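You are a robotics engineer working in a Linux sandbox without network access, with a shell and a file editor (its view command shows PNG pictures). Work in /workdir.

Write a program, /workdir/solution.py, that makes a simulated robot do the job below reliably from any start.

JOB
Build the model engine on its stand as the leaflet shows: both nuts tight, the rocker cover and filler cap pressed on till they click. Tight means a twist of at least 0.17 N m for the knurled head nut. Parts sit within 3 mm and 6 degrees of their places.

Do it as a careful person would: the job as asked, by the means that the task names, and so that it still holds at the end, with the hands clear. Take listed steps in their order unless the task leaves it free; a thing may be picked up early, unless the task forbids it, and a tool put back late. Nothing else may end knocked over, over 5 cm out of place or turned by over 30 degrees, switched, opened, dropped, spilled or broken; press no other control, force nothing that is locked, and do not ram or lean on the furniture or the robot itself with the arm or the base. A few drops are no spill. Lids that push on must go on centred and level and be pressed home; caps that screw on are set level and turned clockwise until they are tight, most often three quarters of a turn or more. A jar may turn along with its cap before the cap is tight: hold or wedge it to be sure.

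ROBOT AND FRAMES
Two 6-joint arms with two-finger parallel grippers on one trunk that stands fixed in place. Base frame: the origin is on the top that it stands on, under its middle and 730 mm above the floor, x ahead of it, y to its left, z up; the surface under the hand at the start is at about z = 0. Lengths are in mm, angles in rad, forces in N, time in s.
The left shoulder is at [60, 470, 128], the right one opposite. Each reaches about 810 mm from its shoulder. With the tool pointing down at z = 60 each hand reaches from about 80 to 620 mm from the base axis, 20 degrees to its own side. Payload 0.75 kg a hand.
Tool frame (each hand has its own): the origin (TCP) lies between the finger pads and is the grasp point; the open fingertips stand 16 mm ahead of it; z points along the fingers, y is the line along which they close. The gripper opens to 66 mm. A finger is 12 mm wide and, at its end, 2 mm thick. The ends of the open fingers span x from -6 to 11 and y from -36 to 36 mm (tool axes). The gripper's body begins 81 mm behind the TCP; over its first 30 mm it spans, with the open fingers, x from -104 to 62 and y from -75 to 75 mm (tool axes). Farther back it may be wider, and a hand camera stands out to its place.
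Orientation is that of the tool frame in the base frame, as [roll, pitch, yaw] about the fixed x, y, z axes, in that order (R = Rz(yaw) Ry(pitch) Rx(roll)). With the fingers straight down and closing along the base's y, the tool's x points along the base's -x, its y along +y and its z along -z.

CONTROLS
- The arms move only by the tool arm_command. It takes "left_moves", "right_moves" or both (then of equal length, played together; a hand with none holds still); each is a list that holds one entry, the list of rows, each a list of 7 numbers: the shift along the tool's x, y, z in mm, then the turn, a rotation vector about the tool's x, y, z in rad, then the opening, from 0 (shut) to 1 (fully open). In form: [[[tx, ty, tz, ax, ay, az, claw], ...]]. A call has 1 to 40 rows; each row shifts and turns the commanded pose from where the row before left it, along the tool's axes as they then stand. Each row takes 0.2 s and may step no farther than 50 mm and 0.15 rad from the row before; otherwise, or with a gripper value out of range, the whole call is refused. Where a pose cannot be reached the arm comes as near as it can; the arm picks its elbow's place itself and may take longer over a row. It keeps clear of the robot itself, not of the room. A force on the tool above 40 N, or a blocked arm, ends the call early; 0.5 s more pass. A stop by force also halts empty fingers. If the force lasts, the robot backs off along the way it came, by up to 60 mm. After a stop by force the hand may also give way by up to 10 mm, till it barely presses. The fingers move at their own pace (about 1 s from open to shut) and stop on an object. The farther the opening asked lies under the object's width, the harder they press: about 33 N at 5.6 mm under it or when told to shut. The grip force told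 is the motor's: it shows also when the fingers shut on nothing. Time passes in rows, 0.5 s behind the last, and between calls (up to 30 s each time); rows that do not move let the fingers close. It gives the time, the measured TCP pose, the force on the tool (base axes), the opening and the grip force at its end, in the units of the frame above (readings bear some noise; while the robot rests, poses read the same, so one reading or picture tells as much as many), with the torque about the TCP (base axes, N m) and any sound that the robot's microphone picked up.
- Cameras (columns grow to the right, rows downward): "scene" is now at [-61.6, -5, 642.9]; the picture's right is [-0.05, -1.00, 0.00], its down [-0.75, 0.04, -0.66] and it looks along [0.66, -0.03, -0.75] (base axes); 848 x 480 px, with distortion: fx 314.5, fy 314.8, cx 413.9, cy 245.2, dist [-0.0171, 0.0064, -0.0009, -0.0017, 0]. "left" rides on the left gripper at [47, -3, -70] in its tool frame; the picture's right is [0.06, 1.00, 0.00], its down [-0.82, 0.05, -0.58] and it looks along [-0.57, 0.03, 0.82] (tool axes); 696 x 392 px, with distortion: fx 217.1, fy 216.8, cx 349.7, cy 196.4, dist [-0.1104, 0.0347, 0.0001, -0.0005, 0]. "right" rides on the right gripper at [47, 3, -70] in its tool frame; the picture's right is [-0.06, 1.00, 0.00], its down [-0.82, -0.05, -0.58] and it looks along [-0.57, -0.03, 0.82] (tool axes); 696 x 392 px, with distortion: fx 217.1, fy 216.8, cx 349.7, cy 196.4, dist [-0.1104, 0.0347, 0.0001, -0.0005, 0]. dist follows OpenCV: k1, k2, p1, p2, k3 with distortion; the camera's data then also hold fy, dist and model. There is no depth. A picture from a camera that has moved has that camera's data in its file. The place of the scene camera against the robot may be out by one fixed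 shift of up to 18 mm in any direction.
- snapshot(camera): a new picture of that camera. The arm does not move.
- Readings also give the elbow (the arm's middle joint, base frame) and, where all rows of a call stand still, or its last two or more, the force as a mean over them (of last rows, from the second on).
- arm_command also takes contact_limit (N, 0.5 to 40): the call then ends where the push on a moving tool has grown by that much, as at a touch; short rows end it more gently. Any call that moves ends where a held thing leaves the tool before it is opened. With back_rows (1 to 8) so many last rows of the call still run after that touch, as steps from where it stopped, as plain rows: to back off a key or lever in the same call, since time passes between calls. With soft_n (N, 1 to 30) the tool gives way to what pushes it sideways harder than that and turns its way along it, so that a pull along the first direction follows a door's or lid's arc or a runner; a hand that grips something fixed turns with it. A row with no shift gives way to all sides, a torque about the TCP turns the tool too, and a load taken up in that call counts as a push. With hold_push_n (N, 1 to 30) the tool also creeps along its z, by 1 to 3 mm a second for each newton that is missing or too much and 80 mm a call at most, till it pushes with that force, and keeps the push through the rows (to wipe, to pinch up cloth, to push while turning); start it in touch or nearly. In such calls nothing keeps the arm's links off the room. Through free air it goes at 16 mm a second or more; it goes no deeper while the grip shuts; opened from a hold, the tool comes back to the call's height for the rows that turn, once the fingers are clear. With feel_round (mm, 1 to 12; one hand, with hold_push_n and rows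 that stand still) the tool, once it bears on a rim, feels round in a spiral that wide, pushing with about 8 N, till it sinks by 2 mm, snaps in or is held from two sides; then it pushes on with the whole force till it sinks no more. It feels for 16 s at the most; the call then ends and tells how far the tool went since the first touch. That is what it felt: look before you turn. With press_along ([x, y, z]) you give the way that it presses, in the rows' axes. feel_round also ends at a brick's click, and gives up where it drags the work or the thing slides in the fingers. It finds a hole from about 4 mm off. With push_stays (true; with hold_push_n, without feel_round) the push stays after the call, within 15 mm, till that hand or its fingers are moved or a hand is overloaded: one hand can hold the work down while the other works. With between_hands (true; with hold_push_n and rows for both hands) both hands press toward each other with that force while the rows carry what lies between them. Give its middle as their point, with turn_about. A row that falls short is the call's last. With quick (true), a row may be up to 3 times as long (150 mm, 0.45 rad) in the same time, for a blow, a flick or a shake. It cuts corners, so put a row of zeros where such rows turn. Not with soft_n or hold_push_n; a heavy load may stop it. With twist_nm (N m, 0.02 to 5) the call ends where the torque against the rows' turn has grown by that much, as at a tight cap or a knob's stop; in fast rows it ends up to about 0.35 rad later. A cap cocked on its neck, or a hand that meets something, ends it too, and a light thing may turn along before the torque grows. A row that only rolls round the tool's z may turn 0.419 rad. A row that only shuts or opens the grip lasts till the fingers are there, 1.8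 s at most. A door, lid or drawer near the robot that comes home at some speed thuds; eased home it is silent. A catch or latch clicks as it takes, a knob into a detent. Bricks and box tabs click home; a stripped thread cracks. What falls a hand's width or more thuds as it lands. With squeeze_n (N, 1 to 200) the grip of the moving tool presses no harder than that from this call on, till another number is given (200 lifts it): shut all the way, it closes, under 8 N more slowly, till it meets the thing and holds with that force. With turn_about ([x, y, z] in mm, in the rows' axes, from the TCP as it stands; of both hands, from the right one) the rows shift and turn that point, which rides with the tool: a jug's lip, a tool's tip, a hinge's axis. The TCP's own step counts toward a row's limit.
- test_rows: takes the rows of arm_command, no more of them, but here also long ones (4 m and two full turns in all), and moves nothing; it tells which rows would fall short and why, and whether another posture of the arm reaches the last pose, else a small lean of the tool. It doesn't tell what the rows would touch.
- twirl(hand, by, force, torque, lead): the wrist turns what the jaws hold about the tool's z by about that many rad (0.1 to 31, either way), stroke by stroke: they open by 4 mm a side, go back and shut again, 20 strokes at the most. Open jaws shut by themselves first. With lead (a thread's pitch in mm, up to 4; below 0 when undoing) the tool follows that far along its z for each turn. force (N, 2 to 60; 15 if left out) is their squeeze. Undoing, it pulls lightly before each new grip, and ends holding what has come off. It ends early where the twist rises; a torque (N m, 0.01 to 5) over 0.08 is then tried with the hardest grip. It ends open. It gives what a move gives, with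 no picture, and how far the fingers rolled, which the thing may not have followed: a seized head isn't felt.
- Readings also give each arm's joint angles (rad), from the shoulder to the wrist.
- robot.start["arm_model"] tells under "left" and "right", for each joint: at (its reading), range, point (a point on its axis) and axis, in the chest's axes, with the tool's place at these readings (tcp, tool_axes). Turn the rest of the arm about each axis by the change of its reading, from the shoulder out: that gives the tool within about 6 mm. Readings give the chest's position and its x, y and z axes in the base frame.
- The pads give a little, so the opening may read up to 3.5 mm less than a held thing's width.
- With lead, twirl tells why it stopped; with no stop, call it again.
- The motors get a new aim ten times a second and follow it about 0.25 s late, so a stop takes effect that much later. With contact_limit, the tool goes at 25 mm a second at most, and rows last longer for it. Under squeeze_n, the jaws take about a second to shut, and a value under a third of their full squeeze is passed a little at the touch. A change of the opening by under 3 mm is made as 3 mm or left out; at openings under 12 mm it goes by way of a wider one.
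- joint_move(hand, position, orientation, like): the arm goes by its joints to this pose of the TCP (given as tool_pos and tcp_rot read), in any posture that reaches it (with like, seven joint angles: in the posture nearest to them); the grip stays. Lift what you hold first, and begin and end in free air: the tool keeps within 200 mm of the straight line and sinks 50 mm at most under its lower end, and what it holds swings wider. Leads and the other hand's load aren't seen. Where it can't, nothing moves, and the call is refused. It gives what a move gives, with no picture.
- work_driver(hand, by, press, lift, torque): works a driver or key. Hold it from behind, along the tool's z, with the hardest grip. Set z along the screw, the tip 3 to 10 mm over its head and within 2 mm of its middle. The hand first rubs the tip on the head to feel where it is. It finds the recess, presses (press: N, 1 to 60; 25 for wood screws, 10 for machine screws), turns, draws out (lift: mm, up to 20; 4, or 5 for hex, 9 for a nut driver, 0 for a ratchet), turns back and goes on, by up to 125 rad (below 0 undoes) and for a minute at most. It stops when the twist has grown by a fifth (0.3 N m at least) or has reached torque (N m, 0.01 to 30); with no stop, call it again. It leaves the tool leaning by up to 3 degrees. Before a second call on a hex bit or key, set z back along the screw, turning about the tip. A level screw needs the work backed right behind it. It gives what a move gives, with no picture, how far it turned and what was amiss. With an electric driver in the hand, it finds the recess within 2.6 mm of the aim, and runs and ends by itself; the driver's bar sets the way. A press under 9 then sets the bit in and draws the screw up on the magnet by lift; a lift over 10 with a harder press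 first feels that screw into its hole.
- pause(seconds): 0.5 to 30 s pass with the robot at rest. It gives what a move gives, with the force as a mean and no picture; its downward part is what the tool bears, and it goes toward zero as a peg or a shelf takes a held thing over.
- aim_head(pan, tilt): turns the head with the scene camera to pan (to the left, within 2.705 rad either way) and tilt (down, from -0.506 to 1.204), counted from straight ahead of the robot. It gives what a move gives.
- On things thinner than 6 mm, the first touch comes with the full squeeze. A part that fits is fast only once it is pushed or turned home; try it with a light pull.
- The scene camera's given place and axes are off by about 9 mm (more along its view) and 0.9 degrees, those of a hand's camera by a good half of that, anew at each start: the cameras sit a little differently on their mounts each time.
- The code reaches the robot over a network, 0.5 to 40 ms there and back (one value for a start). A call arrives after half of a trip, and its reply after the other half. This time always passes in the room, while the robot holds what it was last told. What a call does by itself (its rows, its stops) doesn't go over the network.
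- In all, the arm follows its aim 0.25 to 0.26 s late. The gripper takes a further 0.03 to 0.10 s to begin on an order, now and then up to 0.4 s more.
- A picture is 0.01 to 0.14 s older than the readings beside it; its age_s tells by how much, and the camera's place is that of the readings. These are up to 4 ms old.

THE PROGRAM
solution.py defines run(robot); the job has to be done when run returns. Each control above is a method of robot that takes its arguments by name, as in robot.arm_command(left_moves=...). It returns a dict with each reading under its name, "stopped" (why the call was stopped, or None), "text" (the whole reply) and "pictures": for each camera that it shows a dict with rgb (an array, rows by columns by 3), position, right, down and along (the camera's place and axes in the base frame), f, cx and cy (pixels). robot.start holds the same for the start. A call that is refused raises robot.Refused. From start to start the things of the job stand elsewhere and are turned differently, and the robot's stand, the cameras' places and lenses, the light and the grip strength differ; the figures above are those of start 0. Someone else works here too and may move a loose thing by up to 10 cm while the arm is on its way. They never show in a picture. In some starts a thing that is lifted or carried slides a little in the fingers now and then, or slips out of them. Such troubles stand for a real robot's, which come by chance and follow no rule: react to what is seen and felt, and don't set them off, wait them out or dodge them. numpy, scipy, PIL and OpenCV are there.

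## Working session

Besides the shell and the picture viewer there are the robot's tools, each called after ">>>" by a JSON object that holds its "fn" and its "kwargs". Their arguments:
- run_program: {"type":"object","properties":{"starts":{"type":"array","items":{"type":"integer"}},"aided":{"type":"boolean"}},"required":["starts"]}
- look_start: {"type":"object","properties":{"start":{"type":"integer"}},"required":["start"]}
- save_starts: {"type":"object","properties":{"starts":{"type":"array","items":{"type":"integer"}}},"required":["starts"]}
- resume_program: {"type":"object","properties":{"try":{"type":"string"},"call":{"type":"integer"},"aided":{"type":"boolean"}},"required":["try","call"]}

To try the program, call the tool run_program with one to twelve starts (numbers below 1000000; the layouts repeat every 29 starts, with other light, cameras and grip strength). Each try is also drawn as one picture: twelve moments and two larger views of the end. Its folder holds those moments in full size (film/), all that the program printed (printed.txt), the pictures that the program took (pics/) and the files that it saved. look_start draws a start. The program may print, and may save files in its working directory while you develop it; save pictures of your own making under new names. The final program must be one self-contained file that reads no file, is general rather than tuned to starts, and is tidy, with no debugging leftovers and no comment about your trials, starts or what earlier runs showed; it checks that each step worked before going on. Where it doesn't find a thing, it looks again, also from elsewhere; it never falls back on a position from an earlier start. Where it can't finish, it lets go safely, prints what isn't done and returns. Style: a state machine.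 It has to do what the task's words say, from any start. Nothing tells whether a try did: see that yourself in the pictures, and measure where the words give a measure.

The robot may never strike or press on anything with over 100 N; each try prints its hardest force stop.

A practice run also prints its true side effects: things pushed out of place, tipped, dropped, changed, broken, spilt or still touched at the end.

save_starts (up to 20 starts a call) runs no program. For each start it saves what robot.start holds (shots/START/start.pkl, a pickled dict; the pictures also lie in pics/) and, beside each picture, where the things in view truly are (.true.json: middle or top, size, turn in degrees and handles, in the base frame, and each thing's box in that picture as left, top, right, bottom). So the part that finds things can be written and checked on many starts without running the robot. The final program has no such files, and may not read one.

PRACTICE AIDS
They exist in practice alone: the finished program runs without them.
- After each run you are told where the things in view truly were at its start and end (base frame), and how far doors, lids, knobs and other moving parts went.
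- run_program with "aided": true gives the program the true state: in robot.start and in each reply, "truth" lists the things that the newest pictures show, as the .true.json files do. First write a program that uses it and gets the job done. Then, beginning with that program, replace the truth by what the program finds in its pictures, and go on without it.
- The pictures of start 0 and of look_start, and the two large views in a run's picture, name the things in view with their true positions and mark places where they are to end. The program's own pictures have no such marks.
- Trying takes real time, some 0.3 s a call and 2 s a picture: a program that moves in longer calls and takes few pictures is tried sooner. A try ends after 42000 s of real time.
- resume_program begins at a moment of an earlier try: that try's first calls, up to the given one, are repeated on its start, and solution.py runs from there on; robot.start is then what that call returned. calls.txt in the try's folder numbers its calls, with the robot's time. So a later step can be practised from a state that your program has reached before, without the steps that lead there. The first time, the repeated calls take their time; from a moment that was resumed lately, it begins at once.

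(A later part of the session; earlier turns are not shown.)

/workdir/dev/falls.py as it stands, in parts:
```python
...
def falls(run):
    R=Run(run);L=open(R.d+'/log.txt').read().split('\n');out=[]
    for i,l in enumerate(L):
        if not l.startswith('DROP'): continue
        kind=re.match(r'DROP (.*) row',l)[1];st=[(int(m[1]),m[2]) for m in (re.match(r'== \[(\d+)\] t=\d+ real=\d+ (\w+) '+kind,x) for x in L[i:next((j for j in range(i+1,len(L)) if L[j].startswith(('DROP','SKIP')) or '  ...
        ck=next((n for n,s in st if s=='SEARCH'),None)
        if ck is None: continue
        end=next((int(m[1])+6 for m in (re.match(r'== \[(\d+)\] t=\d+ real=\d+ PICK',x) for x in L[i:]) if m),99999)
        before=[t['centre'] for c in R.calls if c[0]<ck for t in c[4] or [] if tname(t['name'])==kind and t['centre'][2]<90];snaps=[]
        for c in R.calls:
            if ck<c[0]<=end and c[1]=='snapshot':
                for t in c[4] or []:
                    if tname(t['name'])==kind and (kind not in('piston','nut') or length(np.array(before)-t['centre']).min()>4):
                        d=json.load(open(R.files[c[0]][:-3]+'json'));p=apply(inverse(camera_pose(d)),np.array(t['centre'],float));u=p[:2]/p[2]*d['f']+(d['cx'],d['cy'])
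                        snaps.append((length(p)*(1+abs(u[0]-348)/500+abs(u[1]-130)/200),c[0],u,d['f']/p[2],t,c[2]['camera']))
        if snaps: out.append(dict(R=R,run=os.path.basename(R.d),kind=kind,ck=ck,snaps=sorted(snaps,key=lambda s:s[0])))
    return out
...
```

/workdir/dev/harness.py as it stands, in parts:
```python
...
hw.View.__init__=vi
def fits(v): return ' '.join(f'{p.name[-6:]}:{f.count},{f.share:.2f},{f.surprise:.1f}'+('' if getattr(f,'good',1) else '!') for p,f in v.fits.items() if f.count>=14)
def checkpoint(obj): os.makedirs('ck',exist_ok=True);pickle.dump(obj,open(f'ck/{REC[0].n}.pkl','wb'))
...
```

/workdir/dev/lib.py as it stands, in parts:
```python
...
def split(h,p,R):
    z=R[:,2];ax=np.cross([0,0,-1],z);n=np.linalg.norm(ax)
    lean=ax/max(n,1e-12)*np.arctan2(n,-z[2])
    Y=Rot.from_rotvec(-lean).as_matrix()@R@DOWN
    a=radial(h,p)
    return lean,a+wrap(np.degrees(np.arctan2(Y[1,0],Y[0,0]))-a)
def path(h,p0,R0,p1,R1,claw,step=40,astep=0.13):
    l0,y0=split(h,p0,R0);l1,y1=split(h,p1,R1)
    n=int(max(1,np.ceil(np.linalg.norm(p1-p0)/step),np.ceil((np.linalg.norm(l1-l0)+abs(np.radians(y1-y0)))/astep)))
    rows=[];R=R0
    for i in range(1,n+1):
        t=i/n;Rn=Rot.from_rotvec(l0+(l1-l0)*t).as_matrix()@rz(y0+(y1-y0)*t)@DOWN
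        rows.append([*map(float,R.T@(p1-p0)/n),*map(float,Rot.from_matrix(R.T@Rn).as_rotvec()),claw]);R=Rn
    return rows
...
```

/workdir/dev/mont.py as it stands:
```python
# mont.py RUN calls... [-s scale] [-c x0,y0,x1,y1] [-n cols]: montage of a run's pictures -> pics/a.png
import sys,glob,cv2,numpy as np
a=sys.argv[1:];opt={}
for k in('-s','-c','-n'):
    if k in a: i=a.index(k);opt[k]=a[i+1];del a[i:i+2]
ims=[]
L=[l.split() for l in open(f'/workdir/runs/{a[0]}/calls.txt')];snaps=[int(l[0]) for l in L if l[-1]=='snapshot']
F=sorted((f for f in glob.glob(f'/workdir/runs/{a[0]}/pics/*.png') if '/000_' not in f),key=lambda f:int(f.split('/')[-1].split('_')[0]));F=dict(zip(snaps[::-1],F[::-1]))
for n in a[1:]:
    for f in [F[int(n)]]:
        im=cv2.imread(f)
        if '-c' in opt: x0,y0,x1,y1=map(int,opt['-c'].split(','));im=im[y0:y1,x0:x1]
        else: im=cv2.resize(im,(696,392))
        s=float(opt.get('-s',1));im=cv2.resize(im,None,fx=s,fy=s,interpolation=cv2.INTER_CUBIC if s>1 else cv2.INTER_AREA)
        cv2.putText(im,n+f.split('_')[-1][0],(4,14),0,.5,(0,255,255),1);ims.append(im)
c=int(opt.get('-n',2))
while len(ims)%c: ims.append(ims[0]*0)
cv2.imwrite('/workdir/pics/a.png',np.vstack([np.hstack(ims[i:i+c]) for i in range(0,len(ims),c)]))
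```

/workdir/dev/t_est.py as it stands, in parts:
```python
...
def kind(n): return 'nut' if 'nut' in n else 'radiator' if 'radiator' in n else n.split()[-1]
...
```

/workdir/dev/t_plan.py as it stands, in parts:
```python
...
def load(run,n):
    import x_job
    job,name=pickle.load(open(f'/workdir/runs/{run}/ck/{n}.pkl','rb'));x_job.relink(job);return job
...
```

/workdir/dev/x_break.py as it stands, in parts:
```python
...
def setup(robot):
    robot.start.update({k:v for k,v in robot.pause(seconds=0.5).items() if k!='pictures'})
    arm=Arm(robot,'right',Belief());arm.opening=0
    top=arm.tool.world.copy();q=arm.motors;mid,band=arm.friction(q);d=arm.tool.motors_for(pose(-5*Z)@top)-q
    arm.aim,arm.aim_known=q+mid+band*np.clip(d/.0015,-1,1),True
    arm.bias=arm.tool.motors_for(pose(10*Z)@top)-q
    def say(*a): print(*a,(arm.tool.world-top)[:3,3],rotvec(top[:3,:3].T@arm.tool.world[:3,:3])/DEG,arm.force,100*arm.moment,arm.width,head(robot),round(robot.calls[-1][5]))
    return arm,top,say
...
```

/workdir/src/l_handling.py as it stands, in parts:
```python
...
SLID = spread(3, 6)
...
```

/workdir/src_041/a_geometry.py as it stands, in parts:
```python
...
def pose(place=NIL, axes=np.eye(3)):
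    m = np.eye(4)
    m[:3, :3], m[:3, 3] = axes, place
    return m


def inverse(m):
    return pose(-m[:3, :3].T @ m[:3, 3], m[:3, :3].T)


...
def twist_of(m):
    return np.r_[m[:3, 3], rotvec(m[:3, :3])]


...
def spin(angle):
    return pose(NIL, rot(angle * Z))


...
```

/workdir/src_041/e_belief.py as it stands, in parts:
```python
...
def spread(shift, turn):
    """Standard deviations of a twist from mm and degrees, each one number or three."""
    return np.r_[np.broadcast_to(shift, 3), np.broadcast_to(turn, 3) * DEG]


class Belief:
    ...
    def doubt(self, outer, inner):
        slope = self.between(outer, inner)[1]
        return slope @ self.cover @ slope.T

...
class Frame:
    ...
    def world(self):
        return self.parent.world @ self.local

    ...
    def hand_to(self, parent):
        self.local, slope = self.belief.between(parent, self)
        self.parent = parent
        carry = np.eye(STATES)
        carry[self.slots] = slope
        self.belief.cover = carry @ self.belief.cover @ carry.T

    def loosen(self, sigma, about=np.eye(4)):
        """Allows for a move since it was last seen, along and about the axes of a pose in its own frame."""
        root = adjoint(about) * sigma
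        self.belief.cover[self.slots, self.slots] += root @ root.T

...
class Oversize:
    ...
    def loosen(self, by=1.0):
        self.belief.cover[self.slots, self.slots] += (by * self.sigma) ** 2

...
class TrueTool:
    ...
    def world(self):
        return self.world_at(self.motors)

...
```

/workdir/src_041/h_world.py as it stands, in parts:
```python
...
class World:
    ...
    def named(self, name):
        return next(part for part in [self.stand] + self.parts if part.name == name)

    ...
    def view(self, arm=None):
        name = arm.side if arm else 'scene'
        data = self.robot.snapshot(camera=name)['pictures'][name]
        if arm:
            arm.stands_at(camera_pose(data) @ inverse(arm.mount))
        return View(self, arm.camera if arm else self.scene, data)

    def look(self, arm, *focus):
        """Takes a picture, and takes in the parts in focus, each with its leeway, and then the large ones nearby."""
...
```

```bash
cat /workdir/runs/048_start206/log.txt | sed 's/\.0\b//g; s/  */ /g' | grep -v "File\|~~\|Trace" | cut -c1-170 | head -70
```

```text
squeeze 14 14.6 [0. 0. 0.] [0. 0. 0.] [-2.4 -2.5 -1.9] [ 1. -4. 11.] 22.6 (([345, -34, 140], [120, 159], 171, 0), ([354, -31, 70], 171, 0)) 6
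14 1 15 [0. 0. 0.] [0. 0. 0.] [-0.6 -1.7 -0.4] [-1. -5. 12.] 22.6 (([345, -34, 140], [120, 159], 171, 0), ([354, -31, 70], 171, 0)) 4
14 2 14.6 [ 0. 0.2 -0. ] [0. 0. 0.4] [-1.1 -1.4 -1.7] [-6. -1. 21.] 22.6 (([345, -34, 140], [120, 159], 171, 0), ([354, -31, 70], 171, 0)) 5
14 3 14.8 [0. 0.4 0. ] [0.2 0. 0.6] [1.3 2.7 0.9] [-1. -2. 26.] 22.6 (([345, -33, 140], [120, 159], 170, 1), ([354, -31, 70], 171, 0)) 4
14 4 14.4 [ 0. 0.4 -0. ] [0.1 0. 0.8] [0.3 1. 1. ] [-4. -4. 25.] 22.6 (([345, -33, 140], [120, 159], 170, 1), ([354, -31, 70], 171, 0)) 4
14 5 14.7 [-0.1 0.4 -0. ] [ 0.1 -0.1 1.4] [-1.5 -1.3 -1.3] [ 1. -4. 32.] 22.6 (([345, -33, 140], [120, 159], 170, 1), ([354, -31, 70], 171, 0)) 4
14 6 14.7 [-0.1 0.5 -0.3] [ 0.1 -0.1 1.5] [1.6 2.2 1.8] [-6. 5. 32.] 22.6 (([345, -33, 139], [120, 159], 170, 1), ([354, -31, 70], 171, 0)) 4
14 7 14.5 [-0.1 0.5 -0.3] [ 0.1 -0.1 2. ] [0.4 2. 0.4] [-5. -2. 39.] 22.7 (([345, -33, 139], [120, 159], 170, 1), ([354, -31, 70], 171, 0)) 4
14 8 14.8 [-0.1 0.5 -0.3] [ 0.1 -0. 2.4] [-0.2 2. -0.8] [-7. -1. 43.] 22.7 (([345, -33, 139], [120, 159], 170, 1), ([354, -31, 70], 171, 0)) 4
14 9 15.4 [-0.4 0.6 -1.4] [ 0.2 -0. 2.8] [2.3 5.9 3.2] [-10. -1. 39.] 22.8 (([345, -33, 138], [119, 158], 170, 1), ([354, -31, 70], 171, 0)) 4
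14 10 15.2 [-0.5 0.5 -1.3] [ 0.1 -0.1 3.1] [-3.4 -3.7 -3.6] [ 11. -14. 40.] 22.9 (([345, -33, 138], [119, 158], 170, 1), ([354, -31, 70], 171, 0)) 4
14 11 15.1 [-0.5 0.5 -1.3] [ 0.1 -0.1 3.5] [-3.3 -4.2 -2.8] [ 12. -14. 40.] 22.9 (([345, -33, 138], [119, 158], 170, 1), ([354, -31, 70], 171, 0)) 5
14 12 15.6 [-0.6 0.5 -1.3] [ 0.1 -0.1 3.8] [-0.8 -1.2 -1.5] [ 2. -5. 46.] 23 (([345, -33, 138], [118, 158], 170, 1), ([354, -31, 70], 171, 0)) 5
14 13 16 [-0.6 0.5 -1.3] [ 0.1 -0.2 4.1] [-1.5 -2. -1. ] [ 3. -6. 43.] 23.2 (([345, -33, 138], [118, 158], 170, 1), ([354, -31, 70], 171, 0)) 5
14 14 16.1 [-0.7 0.6 -1.3] [ 0.1 -0.1 4.6] [-1.6 -3.3 -0.9] [ 4. -6. 47.] 23.2 (([345, -33, 138], [118, 158], 170, 1), ([354, -31, 70], 171, 0)) 4
14 1 14.7 [-0.4 -0.5 -3.6] [-0.3 -0.1 0.4] [-3.5 -5.2 -3.5] [ 10. -13. -15.] 22.7 (([345, -34, 136], [116, 157], 171, 1), ([354, -31, 70], 171, 0)) 4
14 2 14.3 [-0.3 -0.2 -3.5] [-0.3 -0.2 -0.3] [-2.7 -4.1 -3.1] [ 11. -12. -16.] 22.6 (([345, -34, 136], [116, 157], 172, 1), ([354, -31, 70], 171, 0)) 4
14 3 14.9 [-0.3 -0.1 -3.4] [-0.3 -0.2 -0.4] [-3.2 -5. -4.1] [ 8. -11. -20.] 22.6 (([345, -34, 136], [116, 157], 172, 1), ([354, -31, 70], 171, 0)) 4
14 4 14.6 [ 0.1 0. -3.4] [-0.3 -0.1 -0.9] [0.4 3. 1. ] [ 0. 8. -24.] 22.6 (([345, -34, 136], [116, 157], 172, 1), ([354, -31, 70], 171, 0)) 4
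14 5 14.2 [ 0.1 0. -3.4] [-0.3 -0.1 -0.9] [-0.2 0.6 -0.6] [ 1. 7. -22.] 22.6 (([346, -34, 136], [116, 157], 172, 1), ([354, -31, 70], 171, 0)) 4
14 6 14.5 [ 0.2 0. -3.3] [-0.2 -0.1 -1.5] [-0.1 -0.4 -0.8] [ -4. 0. -26.] 22.6 (([346, -34, 136], [116, 157], 172, 1), ([354, -31, 70], 171, 0)) 3
14 7 14.3 [ 0.3 -0.1 -3.3] [-0.3 -0.1 -2. ] [-1.7 0.7 -0.5] [ -4. -5. -32.] 22.6 (([345, -34, 136], [116, 157], 172, 1), ([354, -31, 70], 171, 0)) 3
14 8 14.6 [ 0.3 -0.1 -3.3] [-0.2 -0.1 -2.3] [-2.3 -3.7 -2.1] [ 10. -8. -37.] 22.7 (([345, -34, 136], [116, 157], 172, 1), ([354, -31, 70], 171, 0)) 4
14 9 15 [ 0.3 -0.1 -3.3] [-0.3 -0.1 -2.6] [-1.1 1. -1.1] [ -3. -2. -36.] 22.7 (([345, -34, 136], [116, 157], 172, 1), ([354, -31, 70], 171, 0)) 4
14 10 13.9 [ 0.4 -0.1 -3.3] [-0.3 -0.1 -2.8] [ 0.4 0.7 -0.8] [ 3. -3. -39.] 22.7 (([345, -34, 136], [116, 157], 172, 1), ([354, -31, 70], 171, 0)) 3
14 11 14.7 [ 0.4 -0.2 -3.3] [-0.3 -0.1 -3. ] [-0.8 0.9 -1.3] [ 2. -5. -41.] 22.7 (([345, -34, 136], [116, 157], 172, 1), ([354, -31, 70], 171, 0)) 3
14 12 14.9 [ 0.5 -0.3 -3.3] [-0.2 -0.1 -3.8] [-0.8 -0.8 -1.9] [ 5. -8. -43.] 22.9 (([345, -34, 136], [116, 157], 172, 1), ([354, -31, 70], 171, 0)) 4
14 13 15.2 [ 0.5 -0.2 -3.3] [-0.2 -0.1 -3.8] [-0.8 -1.3 -1.9] [ 5. -9. -38.] 22.9 (([345, -34, 136], [116, 157], 172, 1), ([354, -31, 70], 171, 0)) 3
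14 14 15.9 [ 0.6 -0.3 -3.3] [-0.2 -0.1 -4.5] [-0.2 1.7 -0.3] [ -2. -6. -43.] 23 (([345, -34, 136], [116, 157], 172, 1), ([354, -31, 70], 171, 0)) 4
squeeze 22 19.3 [ 0.6 -0.1 -2.6] [-0.3 -0.2 -0.4] [-3.2 -4.8 -3.7] [14. -4. 13.] 22.6 (([345, -34, 137], [116, 158], 171, 2), ([354, -31, 70], 171, 0)) 5
22 1 19.2 [ 0.5 0. -2.6] [-0.4 -0. 0. ] [-1.3 -0.4 -1.3] [ 4. 12. 23.] 22.6 (([345, -34, 137], [116, 158], 171, 2), ([354, -31, 70], 171, 0)) 3
22 2 19.2 [ 0.5 0. -2.6] [-0.3 0. 0.1] [-0.2 -2. -1.3] [-12. -6. 24.] 22.6 (([345, -34, 137], [116, 158], 171, 2), ([354, -31, 70], 171, 0)) 3
22 3 19.5 [ 0.4 0.1 -2.6] [-0.4 0. 0.6] [-0.4 -1.7 -1. ] [-11. -3. 28.] 22.6 (([345, -34, 137], [116, 158], 171, 2), ([354, -31, 70], 171, 0)) 3
22 4 19.2 [ 0.4 0.1 -2.6] [-0.4 0. 0.6] [-1.2 -1.4 -0.6] [-10. -3. 32.] 22.6 (([345, -34, 137], [116, 158], 171, 2), ([354, -31, 70], 171, 0)) 3
22 5 19.6 [ 0.3 0.1 -2.6] [-0.4 -0.1 1. ] [-1.3 -1.4 -0.5] [-13. -9. 33.] 22.6 (([345, -34, 137], [116, 158], 171, 2), ([354, -31, 70], 171, 0)) 3
22 6 19.4 [ 0.4 0.2 -2.6] [-0.3 -0.1 1.4] [ 0.7 -0.4 2.2] [-16. 2. 41.] 22.6 (([345, -34, 137], [116, 158], 170, 2), ([354, -31, 70], 171, 0)) 4
22 7 19.7 [ 0.3 0.2 -2.6] [-0.3 -0.1 1.6] [-0.2 -1.7 -0.4] [-10. -3. 42.] 22.6 (([345, -34, 137], [116, 158], 170, 2), ([354, -31, 70], 171, 0)) 4
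22 8 19.8 [ 0.2 0.1 -2.6] [-0.3 -0.1 2.3] [-1. -1. -2.3] [-8. 0. 52.] 22.6 (([345, -34, 137], [116, 158], 170, 2), ([354, -31, 70], 171, 0)) 3
22 9 19.6 [ 0.2 0.1 -2.6] [-0.3 -0. 2.4] [1.7 2. 1.8] [-15. 0. 47.] 22.6 (([345, -34, 137], [116, 158], 170, 2), ([354, -31, 70], 171, 0)) 3
22 10 20.2 [ 0.1 0.1 -2.6] [-0.4 -0.1 3. ] [-3.1 -4.7 -3.4] [ 8. -7. 53.] 22.7 (([345, -34, 137], [116, 158], 170, 2), ([354, -31, 70], 171, 0)) 4
22 11 20 [ 0.1 0. -2.5] [-0.4 -0.1 3.1] [-3.3 -4. -4.9] [ 9. -11. 47.] 22.7 (([345, -34, 137], [116, 158], 170, 2), ([354, -31, 70], 171, 0)) 4
22 12 20.7 [ 0.1 0.3 -3.3] [-0.3 -0.1 3.5] [ 0.1 -1. -0.2] [-6. -6. 56.] 22.8 (([345, -34, 136], [116, 157], 170, 2), ([354, -31, 70], 171, 0)) 4
22 13 20.1 [ 0.1 0.4 -3.3] [-0.3 -0.2 4. ] [2.2 2.4 1.6] [-11. -1. 57.] 22.9 (([345, -34, 136], [116, 157], 170, 2), ([354, -31, 70], 171, 0)) 3
22 14 21.4 [ 0. 0.4 -3.3] [-0.3 0.1 4.7] [ 2.1 3.7 -0.5] [-4. 8. 59.] 23.2 (([345, -34, 136], [116, 157], 170, 2), ([354, -31, 70], 171, 0)) 3
22 1 19.8 [-0.3 -0.1 -6.6] [-0.5 -0.2 0.4] [-0.1 -0.4 -2.8] [ 15. -15. -19.] 22.6 (([345, -34, 133], [112, 154], 171, 2), ([354, -31, 70], 171, 0)) 4
22 2 19.5 [-0.3 -0.1 -6.6] [-0.5 -0.2 0.2] [ 1.6 3.6 -0.7] [ 1. -1. -20.] 22.6 (([345, -34, 133], [112, 154], 171, 2), ([354, -31, 70], 171, 0)) 4
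22 3 19.2 [-0.2 0. -6.5] [-0.5 -0.2 -0.5] [-1.6 -1.4 -2.3] [ 4. -1. -22.] 22.6 (([345, -34, 133], [111, 154], 172, 2), ([354, -31, 70], 171, 0)) 4
22 4 19.3 [-0.2 0.1 -6.5] [-0.5 -0.2 -0.6] [-2.6 -1.1 -1.9] [ 8. -7. -24.] 22.6 (([345, -34, 133], [111, 154], 172, 2), ([354, -31, 70], 171, 0)) 4
22 5 18.9 [-0.1 0. -6.5] [-0.5 -0.2 -1. ] [-1. -1.2 -3.7] [ 1. 3. -28.] 22.6 (([345, -34, 133], [111, 154], 172, 2), ([354, -31, 70], 171, 0)) 4
22 6 19.4 [-0.1 0. -6.5] [-0.5 -0.2 -1.3] [ 1.6 2.6 -1.2] [ -2. 5. -35.] 22.6 (([345, -34, 133], [111, 154], 172, 2), ([354, -31, 70], 171, 0)) 4
22 7 19 [ 0. 0. -6.5] [-0.5 -0.2 -1.6] [ 2.7 4.6 -0.3] [ -4. 5. -40.] 22.6 (([345, -34, 133], [111, 154], 172, 2), ([354, -31, 70], 171, 0)) 4
22 8 19.6 [ 0.4 -0.3 -2.9] [-0.4 -0.1 -2. ] [-4. -4.9 -3.6] [ 16. -4. -30.] 22.6 (([345, -34, 137], [115, 158], 172, 2), ([354, -31, 70], 171, 0)) 5
22 9 19.5 [ 0.4 -0.3 -2.8] [-0.4 -0.1 -2.1] [-3.1 -3.5 -2. ] [ 6. 5. -38.] 22.6 (([345, -34, 137], [115, 158], 172, 2), ([354, -31, 70], 171, 0)) 4
22 10 19.7 [ 0.5 -0.3 -2.8] [-0.4 -0.1 -2.5] [-1.6 0.8 -1.4] [ 0. 7. -43.] 22.6 (([345, -34, 137], [115, 158], 172, 2), ([354, -31, 70], 171, 0)) 3
22 11 19.7 [ 0.6 -0.4 -2.8] [-0.4 -0.2 -3.1] [-2. -2. -1.2] [ 3. -10. -51.] 22.6 (([345, -34, 137], [115, 158], 172, 2), ([354, -31, 70], 171, 0)) 3
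22 12 20.1 [ 0.7 -0.5 -3.2] [-0.4 -0.1 -3.5] [1.5 3.9 3.2] [ -3. 9. -54.] 22.7 (([346, -34, 136], [115, 157], 172, 2), ([354, -31, 70], 171, 0)) 4
22 13 20.5 [ 0.7 -0.5 -3.4] [-0.5 -0. -3.6] [2.2 3.8 2.9] [ -3. 7. -51.] 22.7 (([346, -34, 136], [115, 157], 172, 2), ([354, -31, 70], 171, 0)) 3
22 14 20 [ 0.8 -0.5 -3.5] [-0.5 -0.1 -4. ] [-0.8 1.6 0.1] [ 6. -5. -53.] 22.8 (([346, -34, 136], [115, 157], 172, 2), ([354, -31, 70], 171, 0)) 4
squeeze 200 32 [ 0.6 -0.3 -6.2] [-0.4 -0.2 -0.1] [2.1 3.3 3.3] [-7. 14. 23.] 22.3 (([345, -34, 133], [111, 156], 170, 3), ([354, -31, 70], 171, 0)) 6
200 1 32.4 [ 0.6 -0.3 -7. ] [-0.4 -0.2 0. ] [3.3 6.2 1.1] [-2. 5. 22.] 22.3 (([345, -34, 133], [110, 155], 170, 3), ([354, -31, 70], 171, 0)) 4
200 2 32.6 [ 0.6 -0.3 -7.2] [-0.4 -0.2 0.2] [-0.4 0.7 -1.5] [ 5. -2. 37.] 22.3 (([345, -34, 133], [110, 155], 170, 3), ([354, -31, 70], 171, 0)) 4
200 3 31.9 [ 0.6 -0.3 -7.2] [-0.4 -0.2 0.4] [ 1.3 0.4 -1.9] [ 6. -2. 34.] 22.2 (([345, -34, 133], [110, 155], 170, 3), ([354, -31, 70], 171, 0)) 3
200 4 32.4 [ 0.5 -0.2 -7.2] [-0.3 -0.2 0.9] [2.5 4.6 0.3] [-2. 7. 47.] 22.3 (([345, -34, 133], [110, 155], 170, 3), ([354, -31, 70], 171, 0)) 4
200 5 31.6 [ 0.4 -0.2 -7.2] [-0.4 -0.2 1.2] [3.5 5.1 1. ] [ 2. 7. 53.] 22.3 (([345, -34, 133], [110, 155], 170, 3), ([354, -31, 70], 171, 0)) 3
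200 6 32.2 [ 0.4 -0.2 -7.2] [-0.3 -0.2 1.4] [3.2 4.8 0.7] [-1. 7. 55.] 22.3 (([345, -34, 133], [110, 155], 170, 3), ([354, -31, 70], 171, 0)) 3
200 7 32.6 [ 0.4 -0.2 -7.1] [-0.4 -0.2 1.5] [3.9 3.8 1.1] [ 0. 7. 56.] 22.3 (([345, -34, 133], [110, 155], 170, 3), ([354, -31, 70], 171, 0)) 3
200 8 32.1 [ 0.3 -0.1 -7.1] [-0.5 -0.1 2.1] [ 3.6 4.7 -0.2] [ 1. 7. 65.] 22.4 (([345, -34, 133], [110, 155], 170, 3), ([354, -31, 70], 171, 0)) 3
200 9 31.8 [ 0.3 -0.1 -7.1] [-0.5 -0.1 2.2] [ 0.2 -0.7 -0.9] [ 8. 3. 66.] 22.4 (([345, -34, 133], [110, 155], 170, 3), ([354, -31, 70], 171, 0)) 4
 [74] arm_command stopped in row 1 (right hand): the held thing left the tool; the commanded pose is now the measured one {'heard': 'crash'}
200 10 25.8 [-0.3 0.2 -6.2] [-0.5 -0.2 3.9] [3.1 4.4 1.3] [-1. 2. -2.] 0 (([-8555, 8943, -60711], [-60733, -60689], 170, 3), ([354, -31, 70], 171, 0)) 5
```

```bash
cd /workdir
awk '/INSERT block/{f=1} /CHECK block/{f=0} f' runs/041_start139/log.txt | cut -c1-150 | tail -22; grep "move block" runs/041_start139/log.txt
```

```text
   align [0. 0. 0.] [ 0.6  0.5 -0. ] 0.0 4.7
      sink 5.0 F0 -> 77.9 [ 0.2  0.6 -0. ] [  2.7 -11.7   1.5] 0.2
      sink 5.0 F0 -> 73.8 [0.  1.2 0. ] [ 2.9 -9.1  1.1] 0.1
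      sink 3.3 F0 -> 71.3 [-0.2  1.6  0. ] [  4.5 -12.3   1.6] 0.2
  [195] look l block:205,0.74,0.1
   thread 4.8 0.4 [-0.   1.5  0. ]
  [197] look l block:205,0.74,0.1
   thread 1.2 0.4 [-1.1  0.4  0. ]
  [199] look l block:205,0.74,0.1
   thread -3.7 0.2 [-0.8 -0.3  0. ]
  [201] look l block:205,0.74,0.1 gasket:40,0.98,0.3
   thread -8.9 0.1 [-0.6 -0.8  0. ]
      sink 12.0 F0 -> 46.0 [-0.8  0.2  0. ] [  4.  -10.7   0.6] 0.3
      sink 12.0 F0 -> 35.5 [-0.6  0.5  0. ] [ 3.1 -7.2 -0.3] 0.2
      sink 12.0 F0 -> 25.1 [ 0.1  0.3 -0. ] [ 1.2 -4.2  1.1] 0.2
      sink 12.0 F0 -> 12.6 [-0.2  0.2  0. ] [-0.1 -3.3  0.8] 0.3
      sink 12.0 F0 -> 1.2 [-0.2  0.5  0. ] [ 0.6 -4.1  3. ] 0.3
      sink 6.2 F0 -> 1.2 [-0.4  0.6  0. ] [ 0.  -4.2 11.4] 0.4
      sink 6.0 F2.5 -> 1.2 [-0.4  0.7  0. ] [-0.7  5.7  7.5] 0.5
      sink 6.0 F5.0 -> 1.2 [-0.4  0.7  0. ] [-0.1 -3.  14.1] 0.5
  [210] look l block:189,0.72,0.4 stand:79,0.75,1.6 diator:42,0.92,1.5
   end 0.6 [-0.2  0.2 -0. ] 0.1
   move block left cost 2.8 mounts True lean [20, 20] goal [296.  -23.9  52.8] T0
```

```bash
cd /workdir && cat > solution.py <<'E'
def run(robot):
    for sgn in (1,-1,1,-1):
        out=[]
        for n in range(8):
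            r=robot.arm_command(left_moves=[[[0,0,0,0,0,sgn*.0175,0]]]);out.append((r['left_moment'][2],r['left_width'],r.get('heard','')))
        print(r['left_finger_force'],out)
        robot.arm_command(left_moves=[[[0,0,0,0,0,-sgn*.0175*2,0]]*4])
E
```

```text
(no output)
```

>>> {"fn": "resume_program", "kwargs": {"try": "041_start139", "call": 201, "aided": true}}

```text
start 139: the program ran to its end; ended at 282 s after 36 calls; force stops 0; side effects: engine block is still touched; picture: runs/049_start139/film.png
truly, at the start (base frame, mm): engine display stand middle [288.0, -28.0, 70.0], turned 17.0 degrees; model engine block middle [477.0, 165.0, 30.0], turned -90.0 degrees; model piston middle [500.0, 317.0, 21.0], turned 53.0 degrees; model piston middle [441.0, 332.0, 21.0], turned 116.0 degrees; model piston middle [258.0, 94.0, 21.0], turned 180.0 degrees; model piston middle [508.0, 267.0, 21.0], turned -147.0 degrees; model head gasket middle [392.0, 165.0, 19.0], turned -90.0 degrees; model cylinder head middle [461.0, -252.0, 28.0], turned -90.0 degrees; model air cleaner middle [214.0, -343.0, 18.0], turned -113.0 degrees; model exhaust stack middle [383.0, -252.0, 39.0], turned 49.0 degrees; model radiator core middle [452.0, 283.0, 54.0], turned -90.0 degrees; model oil filter middle [208.0, 164.0, 26.0], turned -113.0 degrees; knurled head nut middle [269.0, -141.0, 16.0], turned 92.0 degrees; knurled head nut middle [470.0, -400.0, 16.0], turned 117.0 degrees; model rocker cover middle [340.0, -387.0, 21.0], turned 16.0 degrees; model filler cap middle [490.0, -359.0, 16.0], turned -177.0 degrees
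truly, at the end (base frame, mm): engine display stand middle [285.0, -30.0, 70.0], turned 21.0 degrees; model engine block middle [293.0, -26.0, 140.0], turned -160.0 degrees; model piston middle [500.0, 317.0, 21.0], turned 53.0 degrees; model piston middle [441.0, 332.0, 21.0], turned 116.0 degrees; model piston middle [258.0, 94.0, 21.0], turned 180.0 degrees; model piston middle [508.0, 267.0, 21.0], turned -147.0 degrees; model head gasket middle [392.0, 165.0, 19.0], turned -90.0 degrees; model cylinder head middle [461.0, -252.0, 28.0], turned -90.0 degrees; model air cleaner middle [214.0, -343.0, 18.0], turned -113.0 degrees; model exhaust stack middle [383.0, -252.0, 39.0], turned 49.0 degrees; model radiator core middle [202.0, -61.0, 70.0], turned 21.0 degrees; model oil filter middle [259.0, -85.0, 42.0], turned -79.0 degrees; knurled head nut middle [269.0, -141.0, 16.0], turned 92.0 degrees; knurled head nut middle [470.0, -400.0, 16.0], turned 117.0 degrees; model rocker cover middle [340.0, -387.0, 21.0], turned 16.0 degrees; model filler cap middle [490.0, -359.0, 16.0], turned -177.0 degrees
32.8 [(0.06, 51.6, ''), (0.49, 51.6, ''), (0.81, 51.6, ''), (0.64, 51.6, ''), (0.79, 51.6, ''), (0.75, 51.6, ''), (0.84, 51.6, ''), (0.85, 51.6, '')]
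32.8 [(-0.79, 51.6, ''), (-0.95, 51.6, ''), (-0.87, 51.6, ''), (-1.03, 51.6, ''), (-0.82, 51.6, ''), (-0.59, 51.6, ''), (-0.88, 51.6, ''), (-0.96, 51.6, '')]
32.6 [(1.04, 51.6, ''), (0.77, 51.6, ''), (0.88, 51.6, ''), (1.0, 51.6, ''), (0.69, 51.6, ''), (0.87, 51.6, ''), (0.79, 51.6, ''), (0.79, 51.6, '')]
32.8 [(-0.95, 51.6, ''), (-0.95, 51.6, ''), (-0.97, 51.6, ''), (-1.17, 51.6, ''), (-0.91, 51.6, ''), (-0.91, 51.6, ''), (-1.1, 51.6, ''), (-0.96, 51.6, '')]
```

```bash
cd /workdir && grep -n "gasket" dev/x_*.py | grep -i "squeeze\|sq" | cut -c1-200 | head; grep -n "gasket" src_023/*.py | grep Kind | cut -c1-200; cat > /tmp/s.py <<'E'
import pickle,sys
sys.path[:0]=['/workdir/dev','/workdir/src']
for r in '030_start113 033_start112 033_start113 036_start127 040_start119 041_start127 041_start143 041_start149'.split():
    calls,_=pickle.load(open(f'/workdir/runs/{r}/rec.pkl','rb'))
    for i,c in enumerate(calls):
        if 'left the tool' in str(c[3].get('stopped')):
            s='left' if 'left hand' in c[3]['stopped'] else 'right'
            j=max(k for k in range(i) if 'squeeze_n' in calls[k][2])
            print(r,c[0],c[3]['stopped'][:18],'rows',len(c[2][s+'_moves'][0]),'since grip %.1f'%(c[3]['clock']-calls[j][3]['clock']),'before',calls[j][3][s+'_width'],calls[j][3][s+'_finger_force'],'after',c[3][s+'_width'],c[3][s+'_finger_force'],calls[j][3][s+'_tool_pos'],c[3][s+'_tool_pos'],c[3].get('heard'))
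E
python3 /tmp/s.py
```

```text
src_023/c_kit.py:365:    Kind('gasket', gasket_shape(), 1.5, 2, 52, 0.7, -5, **on_studs(BLOCK_TOP), rest=12, squeeze=12),
030_start113 131 stopped in row 6 ( rows 6 since grip 2.4 before 22.1 33.5 after 0.0 23.9 [457.7, -250.9, 45.2] [455.2, -252.3, 77.9] None
033_start112 361 stopped in row 4 ( rows 4 since grip 46.6 before 51.9 9.8 after 22.2 0.1 [384.1, 170.3, 29.5] [346.4, -34.6, 147.8] NoneTraceback (most recent call last):
  File "/tmp/s.py", line 9, in <module>
    print(r,c[0],c[3]['stopped'][:18],'rows',len(c[2][s+'_moves'][0]),'since grip %.1f'%(c[3]['clock']-calls[j][3]['clock']),'before',calls[j][3][s+'_width'],calls[j][3][s+'_finger_force'],'after',c[3][s+'_width'],c[3][s+'_finger_force'],calls[j][3][s+'_tool_pos'],c[3][s+'_tool_pos'],c[3].get('heard'))
                                                 ~~~~^^^^^^^^^^^^
KeyError: 'left_moves'
```

```bash
cd /workdir && sed -i "s/s='left' if 'left hand' in c\[3\]\['stopped'\] else 'right'/s='left' if 'left_moves' in c[2] else 'right'/; s/if 'left the tool' in str(c\[3\].get('stopped')):/if 'left the tool' in str(c[3].get('stopped')) and c[1]=='arm_command':/" /tmp/s.py; python3 /tmp/s.py
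```

```text
030_start113 131 stopped in row 6 ( rows 6 since grip 2.4 before 22.1 33.5 after 0.0 23.9 [457.7, -250.9, 45.2] [455.2, -252.3, 77.9] None
033_start112 361 stopped in row 4 ( rows 4 since grip 46.6 before 51.9 9.8 after 22.2 0.1 [384.1, 170.3, 29.5] [346.4, -34.6, 147.8] None
033_start113 40 stopped in row 6 ( rows 6 since grip 2.5 before 51.6 33.0 after 0.0 23.9 [463.1, 97.2, 49.6] [463.3, 97.3, 87.1] None
033_start113 654 stopped in row 4 ( rows 5 since grip 307.3 before 51.8 9.9 after 27.8 0.1 [392.3, 164.2, 34.3] [304.4, -47.9, 178.9] None
036_start127 556 stopped in row 9 ( rows 11 since grip 5.4 before 51.8 9.8 after 23.0 0.0 [392.9, 171.2, 30.0] [385.4, -45.4, 161.9] None
040_start119 416 stopped in row 6 ( rows 6 since grip 3.1 before 51.8 9.7 after 25.9 0.0 [382.1, 161.3, 29.0] [381.5, 161.9, 64.7] None
041_start127 157 stopped in row 6 ( rows 6 since grip 2.1 before 51.6 32.8 after 0.0 24.5 [477.5, 168.2, 46.8] [476.8, 167.3, 82.5] None
041_start127 728 stopped in row 27  rows 27 since grip 9.6 before 22.1 7.9 after 0.0 3.6 [353.3, -13.5, 138.2] [341.2, 0.7, 137.3] None
041_start127 990 stopped in row 8 ( rows 14 since grip 4.6 before 39.6 33.1 after 0.0 22.1 [296.6, -394.3, 28.7] [409.2, -225.9, 172.2] thud
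041_start143 761 stopped in row 10  rows 11 since grip 4.8 before 22.3 33.5 after 0.0 25.9 [443.2, -259.1, 47.1] [354.2, -61.6, 197.2] None
041_start149 107 stopped in row 4 ( rows 4 since grip 9.1 before 18.0 32.5 after 0.0 25.1 [205.0, 257.3, 41.4] [297.8, 0.6, 79.8] None
041_start149 225 stopped in row 7 ( rows 11 since grip 4.3 before 18.4 32.1 after 0.0 25.3 [205.4, -86.1, 34.7] [289.4, -76.4, 180.8] None
```

```bash
cd /workdir && cat > dev/t_211.py <<'E'
import sys,json,glob,pickle
sys.path[:0]=['/workdir/dev',sys.argv[1] if len(sys.argv)>1 else '/workdir/src']
from m_job import *
from PIL import Image
np.set_printoptions(suppress=True,precision=1,linewidth=200)
R='/workdir/runs/043_start211'
L=[l.split() for l in open(R+'/calls.txt')];snaps=[int(l[0]) for l in L if l[-1]=='snapshot']
F=sorted((f for f in glob.glob(R+'/pics/*.png') if '/000_' not in f),key=lambda f:int(f.split('/')[-1].split('_')[0]));F=dict(zip(snaps[::-1],F[::-1]))
def data(f): return dict(json.load(open(f[:-3]+'json')),rgb=np.array(Image.open(f).convert('RGB')))
class Fake:
    start=pickle.load(open('/workdir/shots/5000/start.pkl','rb'))
    def snapshot(s,camera): return {'pictures':{camera:data(F[s.n])}}
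r=Fake();pics=r.start['pictures'];cm=World.check_mount;World.check_mount=lambda *a:0;w=World(r);arm=w.arms[0]
cm(w,arm,data(R+'/pics/000_left.png'))
w.stand.put(GROUND,pose((362,-48,9))@spin(-90.5*DEG),spread((1,1,.2),(.1,.1,.7)));w.stand.found=True
for n in('radiator','block'): p=w.named(n);p.put(w.stand,pose(p.kind.seats[0]),spread(.4,.4));p.found=p.mounted=True
for n,m in(('gasket',pose((392,165,18))@spin(90*DEG)),('head',pose((457.5,-252,9))@spin(-90*DEG)),('rocker cover',pose((286,-394,9))@spin(2*DEG))): p=w.named(n);p.put(GROUND,m,spread(.7,.5));p.found=True
def show(v): return ' '.join(f'{p.name[-6:]}:{f.count},{f.share:.2f},{f.surprise:.1f}'+('' if f.good else '!') for p,f in v.fits.items() if f.count>=14)
g=w.named('gasket')
for r.n in [n for n in sorted(F) if 430<n<591 and 'left' in F[n]]:
    v=w.look(arm,(w.stand,None))
    if r.n>560: print(r.n,show(v))
r.n=591;arm.width=52;w.view(arm);g.hand_to(arm.tool);g.loosen(spread(2,2))
for r.n in [n for n in sorted(F) if 591<=n<=626 and 'left' in F[n]]:
    g.loosen(spread((0.2,0.03,0.2),(0.1,0.5,0.05)))
    v=w.look(arm,(g,SLID),*([(w.stand,NUDGED),(w.stand,None)] if r.n>596 else []))
    print(r.n,show(v),'| stand',w.stand.world[:3,3],'rel',twist_of(inverse(w.stand.world)@g.world)[:3],np.sqrt(np.diag(w.belief.doubt(arm.tool,w.stand)))[:3])
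E
python3 dev/t_211.py
```

```text
561 stand:147,0.42,0.6 diator:77,0.73,0.9 gasket:194,0.87,0.9
564 stand:141,0.38,0.5! diator:65,0.68,1.8 gasket:196,0.87,2.5
566 stand:175,0.28,0.3! diator:78,0.70,1.0 gasket:184,0.08,0.3!
568 stand:71,0.09,0.0! block:164,0.14,0.6!
571 stand:71,0.10,0.1! block:163,0.24,0.9!
573 stand:73,0.30,0.5! block:202,0.30,0.4!
575 stand:74,0.26,1.0! block:210,0.23,0.9!
578 stand:71,0.09,0.1! block:166,0.17,0.9!
581 stand:72,0.16,0.3! block:173,0.20,0.9!
583 stand:72,0.16,0.3! block:172,0.20,0.7!
585 stand:71,0.16,0.2! block:172,0.20,0.8!
591 stand:48,0.22,0.5! block:174,0.18,0.9! | stand [362.1 -47.8   8.9] rel [-212.5   30.    10. ] [1.3 1.3 0.8]
592 stand:45,0.27,0.3! block:174,0.16,0.8! | stand [362.1 -47.8   8.9] rel [-212.5   30.    10. ] [1.3 1.3 0.8]
595 stand:79,0.09,0.1! block:176,0.19,0.9! | stand [362.1 -47.8   8.9] rel [-223.    26.2   48.2] [1.3 1.4 0.8]
597 stand:98,0.09,0.1! block:184,0.15,0.6! | stand [362.1 -47.8   8.9] rel [-234.    21.2   73.1] [1.4 1.4 0.8]
602 stand:100,0.10,0.2! block:188,0.17,0.5! | stand [362.1 -47.8   8.9] rel [-235.6   20.3   72.5] [1.4 1.4 0.8]
604 stand:80,0.31,0.3! block:190,0.31,0.5! | stand [362.1 -47.8   8.9] rel [-225.3  -30.2   68.9] [1.4 1.4 0.8]
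606 stand:108,0.26,0.6! block:190,0.30,1.2! | stand [362.1 -47.8   8.9] rel [-257.9   53.2   70.4] [1.4 1.4 0.8]
609 stand:88,0.09,0.2! block:174,0.17,0.9! | stand [362.1 -47.8   8.9] rel [-225.9   22.    61.1] [1.4 1.4 0.8]
612 stand:89,0.33,2.5! block:183,0.11,0.7! | stand [362.1 -47.8   8.9] rel [-231.6   23.3   54.7] [1.3 1.3 0.8]
614 stand:90,0.35,2.2! block:185,0.10,1.9! | stand [362.1 -47.8   8.9] rel [-231.4   24.5   56.1] [1.4 1.3 0.8]
616 stand:92,0.28,4.4! block:187,0.13,0.7! | stand [362.1 -47.8   8.9] rel [-232.5   22.7   57.5] [1.4 1.3 0.8]
618 stand:107,0.23,3.9! block:193,0.11,2.5! | stand [362.1 -47.8   8.9] rel [-240.6   20.6   62.8] [1.3 1.3 0.8]
620 stand:106,0.26,0.6! block:198,0.18,0.9! | stand [362.1 -47.8   8.9] rel [-246.7   15.9   56.6] [1.3 1.3 0.8]
622 stand:95,0.33,1.3! block:198,0.19,3.3! | stand [362.1 -47.8   8.9] rel [-242.2   17.3   51.3] [1.3 1.3 0.8]
623 stand:95,0.32,1.3! block:197,0.19,3.3! | stand [362.1 -47.8   8.9] rel [-242.2   17.3   51.3] [1.3 1.3 0.8]
626 stand:82,0.59,2.9 block:191,0.25,1.5! | stand [362.1 -48.    8.9] rel [-244.5   17.    36.8] [0.6 0.3 0.4]
```

```bash
cd /workdir && sed -i 's/430<n<591/430<n<564/; s/r.n>560/r.n>550/; s/r.n=591;/r.n=564;/; s/591<=n<=626/564<=n<=626/; s/r.n>596/r.n>566/' dev/t_211.py && python3 dev/t_211.py && python3 dev/mont.py 043_start211 571 573 575 578 581 583 585 591 595 597 602 604 -n 3 -s 0.8
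```

```text
555 stand:160,0.53,0.4 diator:44,0.86,1.1 block:165,0.67,2.2
557 stand:185,0.52,1.2 diator:103,0.70,2.8 gasket:183,0.89,1.1
559 stand:170,0.44,0.8 diator:78,0.70,2.5 gasket:189,0.88,1.3
561 stand:147,0.42,0.6 diator:77,0.73,0.9 gasket:194,0.87,0.9
564 gasket:183,0.87,0.8 stand:125,0.41,0.5! diator:65,0.67,1.7 | stand [362.  -47.7   8.9] rel [-212.7   29.2   10. ] [0.6 0.8 0.6]
566 gasket:183,0.85,0.5 stand:81,0.37,0.6! diator:68,0.79,1.3 | stand [362.  -47.8   8.9] rel [-212.    29.1   46.6] [0.6 0.8 0.6]
568 gasket:184,0.71,0.5 | stand [362.  -47.8   8.9] rel [ -0.5  -2.2 150.2] [1.4 1.4 0.8]
571 gasket:184,0.73,0.3 | stand [362.  -47.8   8.9] rel [  1.5   0.8 151.1] [1.4 1.4 0.8]
573 gasket:184,0.71,0.3 block:56,0.71,0.6 | stand [362.  -47.8   8.9] rel [ -1.4 -56.6 144.8] [0.6 0.6 0.5]
575 gasket:184,0.70,0.2 block:30,0.91,0.8 | stand [362.  -47.8   8.9] rel [-12.8  42.2 141.6] [0.9 0.6 0.6]
578 gasket:184,0.71,0.2 | stand [362.  -47.8   8.9] rel [  1.2  -2.3 134.5] [1.3 1.4 0.8]
581 gasket:183,0.73,0.2 | stand [362.  -47.8   8.9] rel [ -1.    0.3 128.4] [1.3 1.4 0.8]
583 gasket:183,0.69,0.1 | stand [362.  -47.8   8.9] rel [ -0.5   0.5 128.5] [1.3 1.4 0.8]
585 gasket:184,0.73,0.2 | stand [362.  -47.8   8.9] rel [  0.6  -1.7 127.9] [1.3 1.4 0.8]
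591 gasket:179,0.76,7.1 | stand [362.  -47.8   8.9] rel [ -0.3  -2.8 116.5] [2.4 2.6 2. ]
592 gasket:179,0.78,0.2 | stand [362.  -47.8   8.9] rel [ -0.3  -2.8 116.5] [2.1 2.3 1.9]
595 gasket:182,0.71,2.0 | stand [362.  -47.8   8.9] rel [  0.3  -1.3 131.5] [2.2 2.3 1.8]
597 gasket:182,0.68,0.7 | stand [362.  -47.8   8.9] rel [ -8.9  -4.6 151.9] [2.3 2.4 1.9]
602 gasket:182,0.69,0.3 | stand [362.  -47.8   8.9] rel [ -9.5  -5.3 148.5] [2.3 2.4 1.9]
604 gasket:184,0.73,11.4 block:81,0.65,0.5 | stand [362.  -47.8   8.9] rel [  0.1 -56.7 140.3] [0.7 0.7 0.7]
606 gasket:184,0.69,0.7 stand:22,0.48,0.7 block:29,0.92,2.3 | stand [362.  -47.8   8.9] rel [-33.3  29.2 142.1] [0.5 0.5 0.8]
609 gasket:184,0.75,0.4 | stand [362.  -47.8   8.9] rel [ -0.9  -2.6 133. ] [1.6 1.7 1.1]
612 gasket:184,0.75,2.6 | stand [362.  -47.8   8.9] rel [ -4.9   2.1 122.8] [1.6 1.6 1.1]
614 gasket:184,0.79,1.2 | stand [362.  -47.8   8.9] rel [ -4.6   2.1 123. ] [1.6 1.6 1.1]
616 gasket:184,0.78,1.5 | stand [362.  -47.8   8.9] rel [ -5.2  -0.4 122.8] [1.6 1.6 1.1]
618 gasket:182,0.78,0.7 | stand [362.  -47.8   8.9] rel [-11.7  -1.  122.9] [1.6 1.6 1.1]
620 gasket:178,0.83,2.5 | stand [362.  -47.8   8.9] rel [-16.1  -7.  109.1] [1.5 1.6 1.1]
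622 gasket:180,0.84,1.6 | stand [362.  -47.8   8.9] rel [-12.9  -3.8 109.6] [1.5 1.6 1.1]
623 gasket:180,0.85,0.5 | stand [362.  -47.8   8.9] rel [-12.9  -3.8 109.6] [1.5 1.6 1.1]
626 gasket:174,0.75,1.3 stand:32,0.76,0.8 | stand [362.  -47.8   8.9] rel [-12.8  -4.5  95. ] [1.3 0.4 0.8]
```

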